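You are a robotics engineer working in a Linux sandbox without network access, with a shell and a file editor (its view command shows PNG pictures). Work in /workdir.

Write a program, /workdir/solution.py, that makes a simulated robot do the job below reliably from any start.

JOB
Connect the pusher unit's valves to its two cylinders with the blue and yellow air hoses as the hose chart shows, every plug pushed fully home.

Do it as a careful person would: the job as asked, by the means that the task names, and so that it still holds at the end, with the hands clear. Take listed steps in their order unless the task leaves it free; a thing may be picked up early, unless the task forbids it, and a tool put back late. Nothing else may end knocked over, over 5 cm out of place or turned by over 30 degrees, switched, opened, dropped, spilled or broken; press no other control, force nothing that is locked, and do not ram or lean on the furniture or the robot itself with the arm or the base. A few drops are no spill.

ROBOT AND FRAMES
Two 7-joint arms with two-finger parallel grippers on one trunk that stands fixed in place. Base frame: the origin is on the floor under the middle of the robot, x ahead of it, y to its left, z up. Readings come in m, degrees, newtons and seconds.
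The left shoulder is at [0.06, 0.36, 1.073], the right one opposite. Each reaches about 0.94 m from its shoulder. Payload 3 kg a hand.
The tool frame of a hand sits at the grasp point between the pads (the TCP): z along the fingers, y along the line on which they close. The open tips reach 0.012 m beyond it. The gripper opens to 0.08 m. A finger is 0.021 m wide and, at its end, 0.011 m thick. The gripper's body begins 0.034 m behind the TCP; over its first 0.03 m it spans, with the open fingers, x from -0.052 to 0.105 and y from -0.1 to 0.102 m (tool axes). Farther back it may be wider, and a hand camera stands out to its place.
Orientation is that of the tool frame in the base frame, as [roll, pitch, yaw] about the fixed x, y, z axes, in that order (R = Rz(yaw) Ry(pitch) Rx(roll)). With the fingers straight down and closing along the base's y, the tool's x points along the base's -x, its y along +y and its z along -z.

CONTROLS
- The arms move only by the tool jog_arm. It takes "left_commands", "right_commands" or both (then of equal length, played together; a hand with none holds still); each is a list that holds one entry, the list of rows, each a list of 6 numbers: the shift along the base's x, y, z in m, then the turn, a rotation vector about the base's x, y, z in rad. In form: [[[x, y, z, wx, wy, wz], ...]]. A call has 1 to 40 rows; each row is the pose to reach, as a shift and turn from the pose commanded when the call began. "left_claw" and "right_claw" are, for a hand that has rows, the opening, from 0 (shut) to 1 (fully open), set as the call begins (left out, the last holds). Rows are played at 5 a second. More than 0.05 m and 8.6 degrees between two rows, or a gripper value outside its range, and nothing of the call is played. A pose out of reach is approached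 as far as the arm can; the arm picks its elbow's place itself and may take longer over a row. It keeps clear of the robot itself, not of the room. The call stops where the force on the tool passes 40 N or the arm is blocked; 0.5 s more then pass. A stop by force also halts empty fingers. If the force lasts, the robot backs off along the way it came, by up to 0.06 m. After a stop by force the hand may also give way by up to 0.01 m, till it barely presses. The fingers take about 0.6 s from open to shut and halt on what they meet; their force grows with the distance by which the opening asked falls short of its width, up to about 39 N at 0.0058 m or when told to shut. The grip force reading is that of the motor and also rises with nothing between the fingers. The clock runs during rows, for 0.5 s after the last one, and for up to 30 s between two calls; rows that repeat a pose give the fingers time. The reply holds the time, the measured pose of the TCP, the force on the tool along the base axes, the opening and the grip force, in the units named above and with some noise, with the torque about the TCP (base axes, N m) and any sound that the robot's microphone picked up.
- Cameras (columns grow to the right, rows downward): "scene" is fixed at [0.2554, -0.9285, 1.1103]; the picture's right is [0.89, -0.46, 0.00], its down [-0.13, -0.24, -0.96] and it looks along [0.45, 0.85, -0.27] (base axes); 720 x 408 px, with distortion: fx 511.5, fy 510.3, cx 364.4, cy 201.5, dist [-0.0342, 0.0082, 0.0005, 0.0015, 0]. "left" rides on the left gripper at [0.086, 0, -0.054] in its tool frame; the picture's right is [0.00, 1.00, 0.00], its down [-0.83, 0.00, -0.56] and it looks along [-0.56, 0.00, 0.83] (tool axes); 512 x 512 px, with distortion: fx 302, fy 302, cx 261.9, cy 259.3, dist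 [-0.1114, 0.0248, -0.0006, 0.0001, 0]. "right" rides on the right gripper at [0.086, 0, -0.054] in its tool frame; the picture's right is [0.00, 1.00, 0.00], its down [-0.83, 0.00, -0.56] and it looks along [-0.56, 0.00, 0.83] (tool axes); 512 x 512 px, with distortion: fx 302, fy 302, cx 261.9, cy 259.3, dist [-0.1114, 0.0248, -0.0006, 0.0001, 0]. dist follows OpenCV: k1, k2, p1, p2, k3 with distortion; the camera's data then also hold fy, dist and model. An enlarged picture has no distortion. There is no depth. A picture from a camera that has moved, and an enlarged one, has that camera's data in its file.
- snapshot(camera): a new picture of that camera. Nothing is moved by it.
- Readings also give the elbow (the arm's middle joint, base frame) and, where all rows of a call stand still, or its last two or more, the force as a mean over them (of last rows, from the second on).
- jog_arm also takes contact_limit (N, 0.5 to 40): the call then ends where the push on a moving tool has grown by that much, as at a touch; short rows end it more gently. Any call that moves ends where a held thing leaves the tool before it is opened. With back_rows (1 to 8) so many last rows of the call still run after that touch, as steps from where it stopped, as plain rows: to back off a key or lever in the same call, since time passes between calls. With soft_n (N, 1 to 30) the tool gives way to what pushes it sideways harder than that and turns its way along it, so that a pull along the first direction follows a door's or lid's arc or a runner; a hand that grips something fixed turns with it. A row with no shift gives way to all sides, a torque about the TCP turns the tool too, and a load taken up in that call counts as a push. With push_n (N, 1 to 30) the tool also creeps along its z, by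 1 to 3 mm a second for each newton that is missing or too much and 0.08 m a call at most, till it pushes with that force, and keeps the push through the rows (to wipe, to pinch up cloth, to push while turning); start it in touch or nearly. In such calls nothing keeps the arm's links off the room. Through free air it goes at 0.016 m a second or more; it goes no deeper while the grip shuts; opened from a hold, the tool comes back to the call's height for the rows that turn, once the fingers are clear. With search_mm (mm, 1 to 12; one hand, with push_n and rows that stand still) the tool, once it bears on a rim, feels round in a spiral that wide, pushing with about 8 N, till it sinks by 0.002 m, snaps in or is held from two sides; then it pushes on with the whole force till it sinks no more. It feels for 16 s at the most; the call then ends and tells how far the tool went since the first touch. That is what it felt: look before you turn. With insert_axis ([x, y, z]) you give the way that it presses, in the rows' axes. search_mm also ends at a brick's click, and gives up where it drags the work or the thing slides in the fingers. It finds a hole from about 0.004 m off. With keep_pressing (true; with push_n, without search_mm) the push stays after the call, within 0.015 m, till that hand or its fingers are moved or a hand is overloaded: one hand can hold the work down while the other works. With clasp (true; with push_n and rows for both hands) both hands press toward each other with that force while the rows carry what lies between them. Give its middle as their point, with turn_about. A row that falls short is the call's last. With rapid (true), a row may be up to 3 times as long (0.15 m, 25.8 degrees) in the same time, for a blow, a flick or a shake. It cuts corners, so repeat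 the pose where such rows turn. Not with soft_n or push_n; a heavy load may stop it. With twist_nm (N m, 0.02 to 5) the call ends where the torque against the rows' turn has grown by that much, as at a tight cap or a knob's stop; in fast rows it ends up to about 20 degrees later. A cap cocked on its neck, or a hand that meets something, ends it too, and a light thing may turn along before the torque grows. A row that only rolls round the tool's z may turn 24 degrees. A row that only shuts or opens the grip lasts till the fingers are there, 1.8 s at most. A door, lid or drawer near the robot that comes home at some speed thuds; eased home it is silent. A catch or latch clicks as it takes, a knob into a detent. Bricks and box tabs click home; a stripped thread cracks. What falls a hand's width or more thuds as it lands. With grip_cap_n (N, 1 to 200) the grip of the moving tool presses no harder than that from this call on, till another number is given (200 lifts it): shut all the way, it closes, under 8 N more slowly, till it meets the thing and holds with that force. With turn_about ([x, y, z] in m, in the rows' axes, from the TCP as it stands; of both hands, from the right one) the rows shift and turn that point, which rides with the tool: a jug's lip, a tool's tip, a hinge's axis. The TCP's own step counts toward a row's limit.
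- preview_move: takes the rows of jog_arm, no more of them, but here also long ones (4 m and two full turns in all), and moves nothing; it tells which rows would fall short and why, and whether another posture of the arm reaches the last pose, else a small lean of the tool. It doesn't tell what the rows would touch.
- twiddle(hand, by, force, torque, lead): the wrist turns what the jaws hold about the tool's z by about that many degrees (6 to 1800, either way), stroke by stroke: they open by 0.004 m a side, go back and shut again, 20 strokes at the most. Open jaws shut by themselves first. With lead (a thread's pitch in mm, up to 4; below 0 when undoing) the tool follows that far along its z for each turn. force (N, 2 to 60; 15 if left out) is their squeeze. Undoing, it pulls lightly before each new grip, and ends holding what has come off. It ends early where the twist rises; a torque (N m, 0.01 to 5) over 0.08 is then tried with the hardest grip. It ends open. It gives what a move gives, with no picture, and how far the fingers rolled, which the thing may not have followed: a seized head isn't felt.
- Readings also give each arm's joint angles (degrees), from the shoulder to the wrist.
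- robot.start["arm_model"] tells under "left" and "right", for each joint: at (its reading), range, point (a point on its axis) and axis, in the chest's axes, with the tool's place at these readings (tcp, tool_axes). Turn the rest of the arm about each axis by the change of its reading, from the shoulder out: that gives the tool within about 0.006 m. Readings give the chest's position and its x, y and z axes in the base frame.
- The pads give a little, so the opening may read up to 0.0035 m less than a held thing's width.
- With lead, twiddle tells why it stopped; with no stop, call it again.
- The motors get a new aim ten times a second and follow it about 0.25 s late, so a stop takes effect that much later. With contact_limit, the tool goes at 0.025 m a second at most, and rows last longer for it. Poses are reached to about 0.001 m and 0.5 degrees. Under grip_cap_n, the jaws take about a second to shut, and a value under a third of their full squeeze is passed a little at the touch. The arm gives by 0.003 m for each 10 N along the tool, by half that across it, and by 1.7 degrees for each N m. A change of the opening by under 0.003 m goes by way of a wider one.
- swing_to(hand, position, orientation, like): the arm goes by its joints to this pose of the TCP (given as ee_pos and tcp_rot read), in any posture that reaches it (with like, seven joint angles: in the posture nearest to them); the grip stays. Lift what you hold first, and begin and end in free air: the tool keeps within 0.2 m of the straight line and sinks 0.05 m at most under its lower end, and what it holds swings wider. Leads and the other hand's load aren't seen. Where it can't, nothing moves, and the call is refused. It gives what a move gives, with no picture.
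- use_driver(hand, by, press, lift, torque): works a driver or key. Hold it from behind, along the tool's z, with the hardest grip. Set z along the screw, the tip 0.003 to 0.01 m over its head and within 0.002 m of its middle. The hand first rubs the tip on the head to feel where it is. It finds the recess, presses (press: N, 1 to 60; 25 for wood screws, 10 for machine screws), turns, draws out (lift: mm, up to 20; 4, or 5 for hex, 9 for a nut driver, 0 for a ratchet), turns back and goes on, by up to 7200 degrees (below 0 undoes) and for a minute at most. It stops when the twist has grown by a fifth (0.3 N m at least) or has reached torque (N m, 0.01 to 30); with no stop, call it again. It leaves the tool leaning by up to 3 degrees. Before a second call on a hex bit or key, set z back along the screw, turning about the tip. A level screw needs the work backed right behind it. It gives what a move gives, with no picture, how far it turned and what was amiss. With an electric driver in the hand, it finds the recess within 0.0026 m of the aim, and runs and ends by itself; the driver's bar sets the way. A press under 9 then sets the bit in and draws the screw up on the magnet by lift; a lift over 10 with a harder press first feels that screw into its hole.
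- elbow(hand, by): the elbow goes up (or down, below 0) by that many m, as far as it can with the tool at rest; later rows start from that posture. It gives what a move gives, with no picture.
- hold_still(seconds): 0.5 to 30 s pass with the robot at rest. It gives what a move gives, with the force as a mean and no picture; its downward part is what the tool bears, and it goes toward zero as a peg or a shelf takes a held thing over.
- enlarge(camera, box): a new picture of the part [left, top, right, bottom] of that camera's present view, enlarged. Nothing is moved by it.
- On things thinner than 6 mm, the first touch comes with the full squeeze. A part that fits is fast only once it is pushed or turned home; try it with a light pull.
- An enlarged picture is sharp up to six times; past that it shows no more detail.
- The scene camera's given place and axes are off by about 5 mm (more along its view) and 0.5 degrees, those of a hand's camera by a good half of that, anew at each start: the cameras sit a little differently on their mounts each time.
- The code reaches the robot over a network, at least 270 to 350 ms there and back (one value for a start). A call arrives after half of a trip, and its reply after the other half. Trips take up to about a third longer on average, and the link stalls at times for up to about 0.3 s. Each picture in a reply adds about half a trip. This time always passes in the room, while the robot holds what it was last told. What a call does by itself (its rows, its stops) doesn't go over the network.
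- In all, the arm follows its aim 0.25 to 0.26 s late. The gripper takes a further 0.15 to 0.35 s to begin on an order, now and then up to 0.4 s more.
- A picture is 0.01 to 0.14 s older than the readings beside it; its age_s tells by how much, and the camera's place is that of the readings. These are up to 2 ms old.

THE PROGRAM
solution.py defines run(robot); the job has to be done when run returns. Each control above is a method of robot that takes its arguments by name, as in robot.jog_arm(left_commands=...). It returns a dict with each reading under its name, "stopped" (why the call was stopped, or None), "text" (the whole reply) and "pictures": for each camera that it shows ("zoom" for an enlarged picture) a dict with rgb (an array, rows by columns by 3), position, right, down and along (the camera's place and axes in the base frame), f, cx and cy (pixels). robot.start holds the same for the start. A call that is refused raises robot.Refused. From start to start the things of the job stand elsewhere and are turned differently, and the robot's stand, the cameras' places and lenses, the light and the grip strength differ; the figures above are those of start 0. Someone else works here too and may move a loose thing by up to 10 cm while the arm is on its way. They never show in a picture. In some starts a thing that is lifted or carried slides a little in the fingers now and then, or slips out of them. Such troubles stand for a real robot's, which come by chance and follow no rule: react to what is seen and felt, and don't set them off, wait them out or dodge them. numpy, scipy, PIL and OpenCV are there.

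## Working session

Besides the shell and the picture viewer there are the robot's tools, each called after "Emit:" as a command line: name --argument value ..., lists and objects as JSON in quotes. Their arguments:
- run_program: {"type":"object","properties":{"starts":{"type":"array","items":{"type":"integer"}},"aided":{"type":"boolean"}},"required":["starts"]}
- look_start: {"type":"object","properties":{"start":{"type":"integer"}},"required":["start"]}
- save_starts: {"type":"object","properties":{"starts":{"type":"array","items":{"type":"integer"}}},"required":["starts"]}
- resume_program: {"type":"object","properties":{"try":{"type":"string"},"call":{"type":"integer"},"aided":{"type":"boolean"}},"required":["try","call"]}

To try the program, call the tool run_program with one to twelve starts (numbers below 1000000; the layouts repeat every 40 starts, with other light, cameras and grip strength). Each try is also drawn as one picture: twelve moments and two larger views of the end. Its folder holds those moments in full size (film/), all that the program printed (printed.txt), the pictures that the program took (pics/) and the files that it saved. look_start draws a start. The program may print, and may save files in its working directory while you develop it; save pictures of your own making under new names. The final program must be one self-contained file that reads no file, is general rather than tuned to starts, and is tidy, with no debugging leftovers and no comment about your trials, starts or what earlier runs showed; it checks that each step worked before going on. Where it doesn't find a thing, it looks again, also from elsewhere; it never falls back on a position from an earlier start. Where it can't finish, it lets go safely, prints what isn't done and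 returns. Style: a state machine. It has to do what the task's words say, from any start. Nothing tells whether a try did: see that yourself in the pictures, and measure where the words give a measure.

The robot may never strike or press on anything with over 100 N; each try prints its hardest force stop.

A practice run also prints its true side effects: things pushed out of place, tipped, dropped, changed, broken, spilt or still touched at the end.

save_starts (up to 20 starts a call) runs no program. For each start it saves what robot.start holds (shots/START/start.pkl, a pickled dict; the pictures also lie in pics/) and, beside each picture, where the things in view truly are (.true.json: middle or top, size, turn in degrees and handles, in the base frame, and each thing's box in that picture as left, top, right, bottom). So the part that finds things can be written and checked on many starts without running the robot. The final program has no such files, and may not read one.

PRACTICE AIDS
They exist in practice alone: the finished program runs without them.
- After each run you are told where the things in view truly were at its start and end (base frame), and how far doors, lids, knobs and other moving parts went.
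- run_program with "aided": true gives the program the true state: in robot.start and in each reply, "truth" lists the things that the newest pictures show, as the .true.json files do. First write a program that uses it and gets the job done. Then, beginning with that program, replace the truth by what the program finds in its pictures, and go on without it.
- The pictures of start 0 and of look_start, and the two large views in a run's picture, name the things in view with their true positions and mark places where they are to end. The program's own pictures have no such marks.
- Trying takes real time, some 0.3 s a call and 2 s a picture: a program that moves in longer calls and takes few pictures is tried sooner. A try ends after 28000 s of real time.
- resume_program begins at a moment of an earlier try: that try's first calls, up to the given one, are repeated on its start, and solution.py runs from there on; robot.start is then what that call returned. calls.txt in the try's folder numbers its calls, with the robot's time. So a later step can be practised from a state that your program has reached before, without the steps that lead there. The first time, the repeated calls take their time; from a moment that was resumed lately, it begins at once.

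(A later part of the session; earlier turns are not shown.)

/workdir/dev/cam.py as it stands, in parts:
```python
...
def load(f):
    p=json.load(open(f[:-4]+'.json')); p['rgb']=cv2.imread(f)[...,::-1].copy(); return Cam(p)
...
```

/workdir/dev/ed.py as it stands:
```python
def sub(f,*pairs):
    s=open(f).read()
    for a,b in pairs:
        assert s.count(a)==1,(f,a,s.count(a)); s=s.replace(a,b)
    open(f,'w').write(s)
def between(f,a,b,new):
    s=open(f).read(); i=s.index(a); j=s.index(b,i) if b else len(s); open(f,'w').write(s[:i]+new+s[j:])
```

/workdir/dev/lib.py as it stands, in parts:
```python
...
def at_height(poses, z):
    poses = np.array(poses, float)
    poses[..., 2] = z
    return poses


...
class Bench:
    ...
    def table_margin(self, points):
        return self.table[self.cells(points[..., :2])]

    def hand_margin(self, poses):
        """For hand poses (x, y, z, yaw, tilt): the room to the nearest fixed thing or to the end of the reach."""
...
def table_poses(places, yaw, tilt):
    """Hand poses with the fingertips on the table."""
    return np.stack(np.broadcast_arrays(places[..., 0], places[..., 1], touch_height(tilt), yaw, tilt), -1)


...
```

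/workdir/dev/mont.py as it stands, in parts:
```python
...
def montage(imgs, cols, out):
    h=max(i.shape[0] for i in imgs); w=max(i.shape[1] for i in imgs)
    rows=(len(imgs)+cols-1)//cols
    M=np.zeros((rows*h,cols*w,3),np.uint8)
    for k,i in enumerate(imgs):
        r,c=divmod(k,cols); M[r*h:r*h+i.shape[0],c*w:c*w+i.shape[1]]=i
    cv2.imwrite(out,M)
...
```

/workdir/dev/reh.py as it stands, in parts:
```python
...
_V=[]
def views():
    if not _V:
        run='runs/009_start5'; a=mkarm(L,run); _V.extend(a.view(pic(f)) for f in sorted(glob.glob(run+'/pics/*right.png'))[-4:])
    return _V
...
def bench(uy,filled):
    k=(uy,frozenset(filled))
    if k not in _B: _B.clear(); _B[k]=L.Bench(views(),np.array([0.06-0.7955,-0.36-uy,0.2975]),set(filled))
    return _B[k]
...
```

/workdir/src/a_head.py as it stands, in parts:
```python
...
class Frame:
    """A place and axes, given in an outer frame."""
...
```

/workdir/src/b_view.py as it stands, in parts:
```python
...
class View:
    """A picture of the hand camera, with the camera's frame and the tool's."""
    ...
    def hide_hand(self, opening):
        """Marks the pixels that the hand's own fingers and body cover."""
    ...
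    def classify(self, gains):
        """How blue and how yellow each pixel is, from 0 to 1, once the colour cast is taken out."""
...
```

Emit:
run_program --starts '[0,26]'

```text
start 0: the program ran to its end; ended at 239 s after 115 calls; force stops 0; side effects: none; picture: runs/019_start0/film.png
truly, at the start (base frame, m): blue air hose middle [0.653, -0.301, 0.743]; blue hose plug middle [0.646, -0.109, 0.747], turned 3.0 degrees; blue hose plug middle [0.656, -0.493, 0.747], turned -179.0 degrees; yellow air hose middle [0.625, -0.196, 0.743]; yellow hose plug middle [0.615, -0.004, 0.747], turned -177.0 degrees; yellow hose plug middle [0.638, -0.387, 0.747], turned 4.0 degrees; blue air hose middle [0.708, -0.075, 0.745]; blue hose plug middle [0.758, 0.111, 0.747], turned 168.0 degrees; blue hose plug middle [0.665, -0.262, 0.747], turned -14.0 degrees; yellow air hose middle [0.701, -0.226, 0.743]; yellow hose plug middle [0.631, -0.048, 0.747], turned -152.0 degrees; yellow hose plug middle [0.749, -0.411, 0.747], turned 12.0 degrees; guide pillar middle [0.7, 0.225, 0.784], turned 0.0 degrees
truly, at the end (base frame, m): blue air hose middle [0.65, -0.302, 0.743]; blue hose plug middle [0.644, -0.11, 0.747], turned -180.0 degrees; blue hose plug middle [0.658, -0.494, 0.747], turned 3.0 degrees; yellow air hose middle [0.659, -0.054, 0.75]; yellow hose plug middle [0.787, -0.162, 0.776], turned 83.0 degrees; yellow hose plug middle [0.607, 0.123, 0.747], turned -176.0 degrees; blue air hose middle [0.709, -0.075, 0.745]; blue hose plug middle [0.758, 0.111, 0.748], turned 168.0 degrees; blue hose plug middle [0.665, -0.262, 0.747], turned -14.0 degrees; yellow air hose middle [0.703, -0.225, 0.743]; yellow hose plug middle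 [0.642, -0.044, 0.748], turned -157.0 degrees; yellow hose plug middle [0.753, -0.411, 0.747], turned 12.0 degrees; bronze filter middle [0.705, -0.62, 0.757], turned 0.0 degrees; bronze filter middle [0.755, -0.62, 0.757], turned 0.0 degrees; bronze filter middle [0.805, -0.62, 0.757], turned 0.0 degrees
high 0.0055 0.0 0 [0.0122, 0.0122, 0.0122] 0.2
high 0.0055 0.009 0 [0.0126, 0.0126, 0.0126] 0.1
high 0.0065 0.009 0 [0.0126, 0.0126, 0.0126] 0.0
high 0.0055 0.009 20 [0.0125, 0.0125, 0.0125] 0.1
high 0.0055 0.0 20 [0.0125, 0.0125, 0.0125] 0.1
Not done: the hose from 1A to pusher 1 OUT.
Not done: the hose from 1B to pusher 1 BACK.
Not done: the hose from 2A to pusher 2 OUT.
Not done: the hose from 2B to pusher 2 BACK.
 1A 1B | real 375

start 26: the program ran to its end; ended at 238 s after 113 calls; force stops 0; side effects: none; picture: runs/019_start26/film.png
truly, at the start (base frame, m): blue air hose middle [0.585, -0.153, 0.743]; blue hose plug middle [0.581, 0.038, 0.747], turned -179.0 degrees; blue hose plug middle [0.591, -0.345, 0.747], turned 2.0 degrees; yellow air hose middle [0.648, -0.294, 0.743]; yellow hose plug middle [0.647, -0.102, 0.747], turned -179.0 degrees; yellow hose plug middle [0.651, -0.486, 0.747], turned 1.0 degrees; blue air hose middle [0.675, -0.078, 0.743]; blue hose plug middle [0.69, 0.113, 0.747], turned 176.0 degrees; blue hose plug middle [0.662, -0.27, 0.747], turned -4.0 degrees; yellow air hose middle [0.731, -0.116, 0.743]; yellow hose plug middle [0.731, 0.076, 0.747], turned -180.0 degrees; yellow hose plug middle [0.733, -0.308, 0.747], turned 0.0 degrees; guide pillar middle [0.7, 0.225, 0.784], turned 0.0 degrees; guide pillar middle [0.75, 0.225, 0.784], turned 0.0 degrees; cavity insert middle [0.62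, 0.315, 0.752], turned 6.0 degrees; guide pillar middle [0.8, 0.225, 0.784], turned 0.0 degrees
truly, at the end (base frame, m): blue air hose middle [0.657, -0.017, 0.75]; blue hose plug middle [0.787, -0.126, 0.776], turned 83.0 degrees; blue hose plug middle [0.595, 0.158, 0.747], turned -172.0 degrees; yellow air hose middle [0.648, -0.294, 0.743]; yellow hose plug middle [0.647, -0.102, 0.747], turned -179.0 degrees; yellow hose plug middle [0.651, -0.486, 0.747], turned 1.0 degrees; blue air hose middle [0.675, -0.078, 0.743]; blue hose plug middle [0.69, 0.113, 0.747], turned 176.0 degrees; blue hose plug middle [0.662, -0.27, 0.747], turned -4.0 degrees; yellow air hose middle [0.731, -0.116, 0.743]; yellow hose plug middle [0.731, 0.076, 0.747], turned -180.0 degrees; yellow hose plug middle [0.733, -0.308, 0.747], turned 0.0 degrees; bronze filter middle [0.705, -0.62, 0.757], turned 0.0 degrees; bronze filter middle [0.755, -0.62, 0.757], turned 0.0 degrees; bronze filter middle [0.805, -0.62, 0.757], turned 0.0 degrees
high 0.0055 0.0 0 [0.0124, 0.0124, 0.0123] 0.0
high 0.0055 0.009 0 [0.0128, 0.0128, 0.0128] 0.1
high 0.0065 0.009 0 [0.0128, 0.0128, 0.0128] 0.1
high 0.0055 0.009 20 [0.0128, 0.0127, 0.0127] 0.1
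high 0.0055 0.0 20 [0.0124, 0.0124, 0.0124] 0.1
Not done: the hose from 1A to pusher 1 OUT.
Not done: the hose from 1B to pusher 1 BACK.
Not done: the hose from 2A to pusher 2 OUT.
Not done: the hose from 2B to pusher 2 BACK.
 1A 1A | real 358
```

```bash
cd /workdir && cp dev/lib.py solution.py; python3 - <<'E'
import sys,glob,pickle; sys.path.insert(0,'dev')
from logv import *
run='runs/019_start0'
fs=[f for f in sorted(glob.glob(run+'/pics/*scene.png')) if '000_' not in f]
ims=[cv2.imread(f)[:330,180:560] for f in fs]; montage(ims,5,'dev/m.png')
E
```

```text
(no output)
```

View /workdir/dev/m.png

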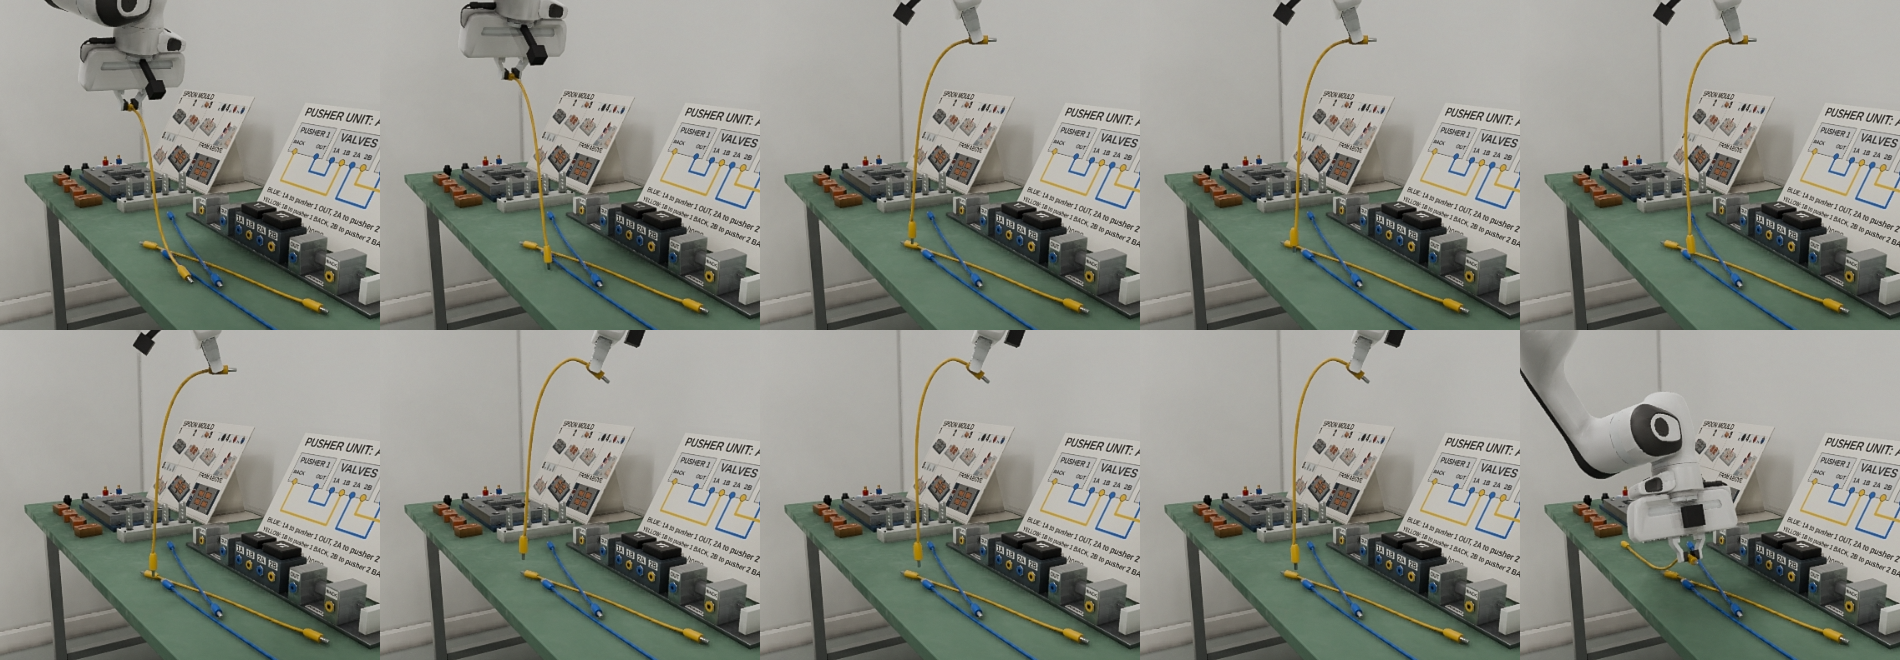

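```bash
cd /workdir && export OMP_NUM_THREADS=1; python3 - <<'E'
import sys; sys.path.insert(0,'dev')
from ed import *
between('dev/reh.py',"    if not _V:\n","    return _V\n",'''    if not _V:
        for d,rgb in pickle.load(open('dev/views.pkl','rb')):
            v=L.View(dict(rgb=rgb,f=d['K'][0,0],fy=d['K'][1,1],cx=d['K'][0,2],cy=d['K'][1,2],dist=d['dist']),L.Frame(*d['cam']),L.Frame(*d['tool'])); v.hide_hand(d['width']); v.classify(d['gains']); _V.append(v)
''')
E
cat > /tmp/a.py <<'E'
import sys; sys.path.insert(0,'/workdir/dev')
from reh import *
np.set_printoptions(precision=0,suppress=True,linewidth=200)
B=bench(-0.13,[]); print('edge',B.edge)
ys=np.arange(0.4,-0.45,-0.05); print('y       ',1000*ys)
for x in (-0.05,-0.12,-0.22):
  for yaw in (90,-90,0):
    print(x,yaw,'low ',1000*B.hand_margin(L.table_poses(np.c_[x+0*ys,ys],yaw,20.)))
    for t in (20,-20): print(x,yaw,t,'top',1000*B.hand_margin(L.at_height(L.table_poses(np.c_[x+0*ys,ys],yaw,float(t)),0.35)))
print('table',1000*B.table_margin(np.c_[-0.12+0*ys,ys]),1000*B.table_margin(np.c_[-0.2+0*ys,ys]))
E
python3 /tmp/a.py
```

```text
edge -0.255
y        [ 400.  350.  300.  250.  200.  150.  100.   50.    0.  -50. -100. -150. -200. -250. -300. -350. -400.]
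-0.05 90 low  [-106.  -75.  -47.  -61.  -61.  -61.  -61.  -61.  -61.  -61.  -61.  -61.  -55.  -55.  -10.  -16.  -28.]
-0.05 90 20 top [-126.  -96.  -69.  -43.  -20.    0.   18.   33.   44.   53.   53.   53.   53.   52.   44.   32.   17.]
-0.05 90 -20 top [-229. -195. -162. -131. -102.  -74.  -49.  -25.   -5.   14.   29.   41.   51.   53.   53.   53.   53.]
-0.05 -90 low  [-196. -161. -127.  -95.  -65.  -61.  -61.  -61.  -61.  -61.  -61.  -61.  -61.  -61.  -19.   29.  -19.]
-0.05 -90 20 top [-229. -195. -162. -131. -102.  -74.  -49.  -25.   -5.   14.   20.   22.   25.   28.   31.   33.   36.]
-0.05 -90 -20 top [-126.  -96.  -69.  -43.  -20.    0.   10.   12.   14.   17.   20.   22.   25.   28.   31.   32.   17.]
-0.05 0 low  [-103.  -68.  -36.   -5.   17.   17.   17.   17.   17.   17.   17.   17.   17.   17.   17.  -25.  -28.]
-0.05 0 20 top [-121.  -88.  -55.  -25.    3.   29.   53.   72.   74.   77.   80.   82.   85.   88.   91.   93.   96.]
-0.05 0 -20 top [-234. -204. -177. -151. -127. -105.  -86.  -69.  -54.  -42.  -33.  -27.  -24.  -24.  -26.  -32.  -40.]
-0.12 90 low  [-54. -22.   9.  14.  14.  14.  14.  14.  14.  14.  14.  14.  14.  16.   5. -16. -28.]
-0.12 90 20 top [-75. -43. -14.  13.  38.  53.  53.  53.  53.  53.  53.  53.  53.  53.  53.  53.  53.]
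-0.12 90 -20 top [-184. -149. -114.  -81.  -50.  -21.    6.   31.   53.   53.   53.   53.   53.   53.   53.   53.   53.]
-0.12 -90 low  [-149. -112.  -76.  -42.  -10.    6.    8.   10.   13.   14.   14.   14.   14.   14.   14.   34.  -19.]
-0.12 -90 20 top [-184. -149. -114.  -81.  -50.  -21.    6.   10.   13.   16.   19.   22.   25.   28.   31.   34.   37.]
-0.12 -90 -20 top [-75. -43. -14.   1.   3.   6.   8.  10.  13.  16.  19.  22.  25.  28.  31.  34.  37.]
-0.12 0 low  [-55. -28. -28.  23.  63.  66.  68.  70.  73.  76.  79.  82.  85.  65.  17. -25. -28.]
-0.12 0 20 top [-76. -40.  -6.  26.  56.  66.  68.  70.  73.  76.  79.  82.  85.  88.  91.  94.  97.]
-0.12 0 -20 top [-183. -152. -123.  -95.  -70.  -47.  -26.   -8.    8.   20.   30.   37.   40.   41.   38.   32.   23.]
-0.22 90 low  [-10.  -8.  41.  53.  53.  53.  53.  53.  53.  53.  53.  53.  53.  53.  53.  18. -21.]
-0.22 90 20 top [-7. 27. 53. 53. 53. 53. 53. 53. 53. 53. 53. 53. 53. 53. 53. 53. 53.]
-0.22 90 -20 top [-126.  -88.  -51.  -16.   18.   50.   53.   53.   53.   53.   53.   53.   53.   53.   53.   53.   53.]
-0.22 -90 low  [-87. -47.  -9.  -2.   0.   2.   5.   8.  11.  14.  17.  21.  24.  28.  32.  35.  -7.]
-0.22 -90 20 top [-126.  -88.  -51.  -16.    0.    2.    5.    8.   11.   14.   17.   21.   24.   28.   32.   35.   39.]
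-0.22 -90 -20 top [-7. -6. -4. -2.  0.  2.  5.  8. 11. 14. 17. 21. 24. 28. 32. 35. 39.]
-0.22 0 low  [-33.  20.  56.  58.  60.  62.  65.  68.  71.  74.  77.  81.  84.  88.  69.  30. -17.]
-0.22 0 20 top [-17.  21.  56.  58.  60.  62.  65.  68.  71.  74.  77.  81.  84.  88.  92.  95.  99.]
-0.22 0 -20 top [-114.  -81.  -49.  -20.    8.   33.   56.   68.   71.   74.   77.   81.   84.   88.   92.   95.   99.]
table [ -3.  31.  82. 120. 120. 120. 120. 120. 120. 120. 120. 120. 120. 120. 121.  73.  25.] [33. 57. 57. 57. 57. 57. 57. 57. 57. 57. 57. 57. 57. 57. 57. 57. 33.]
```

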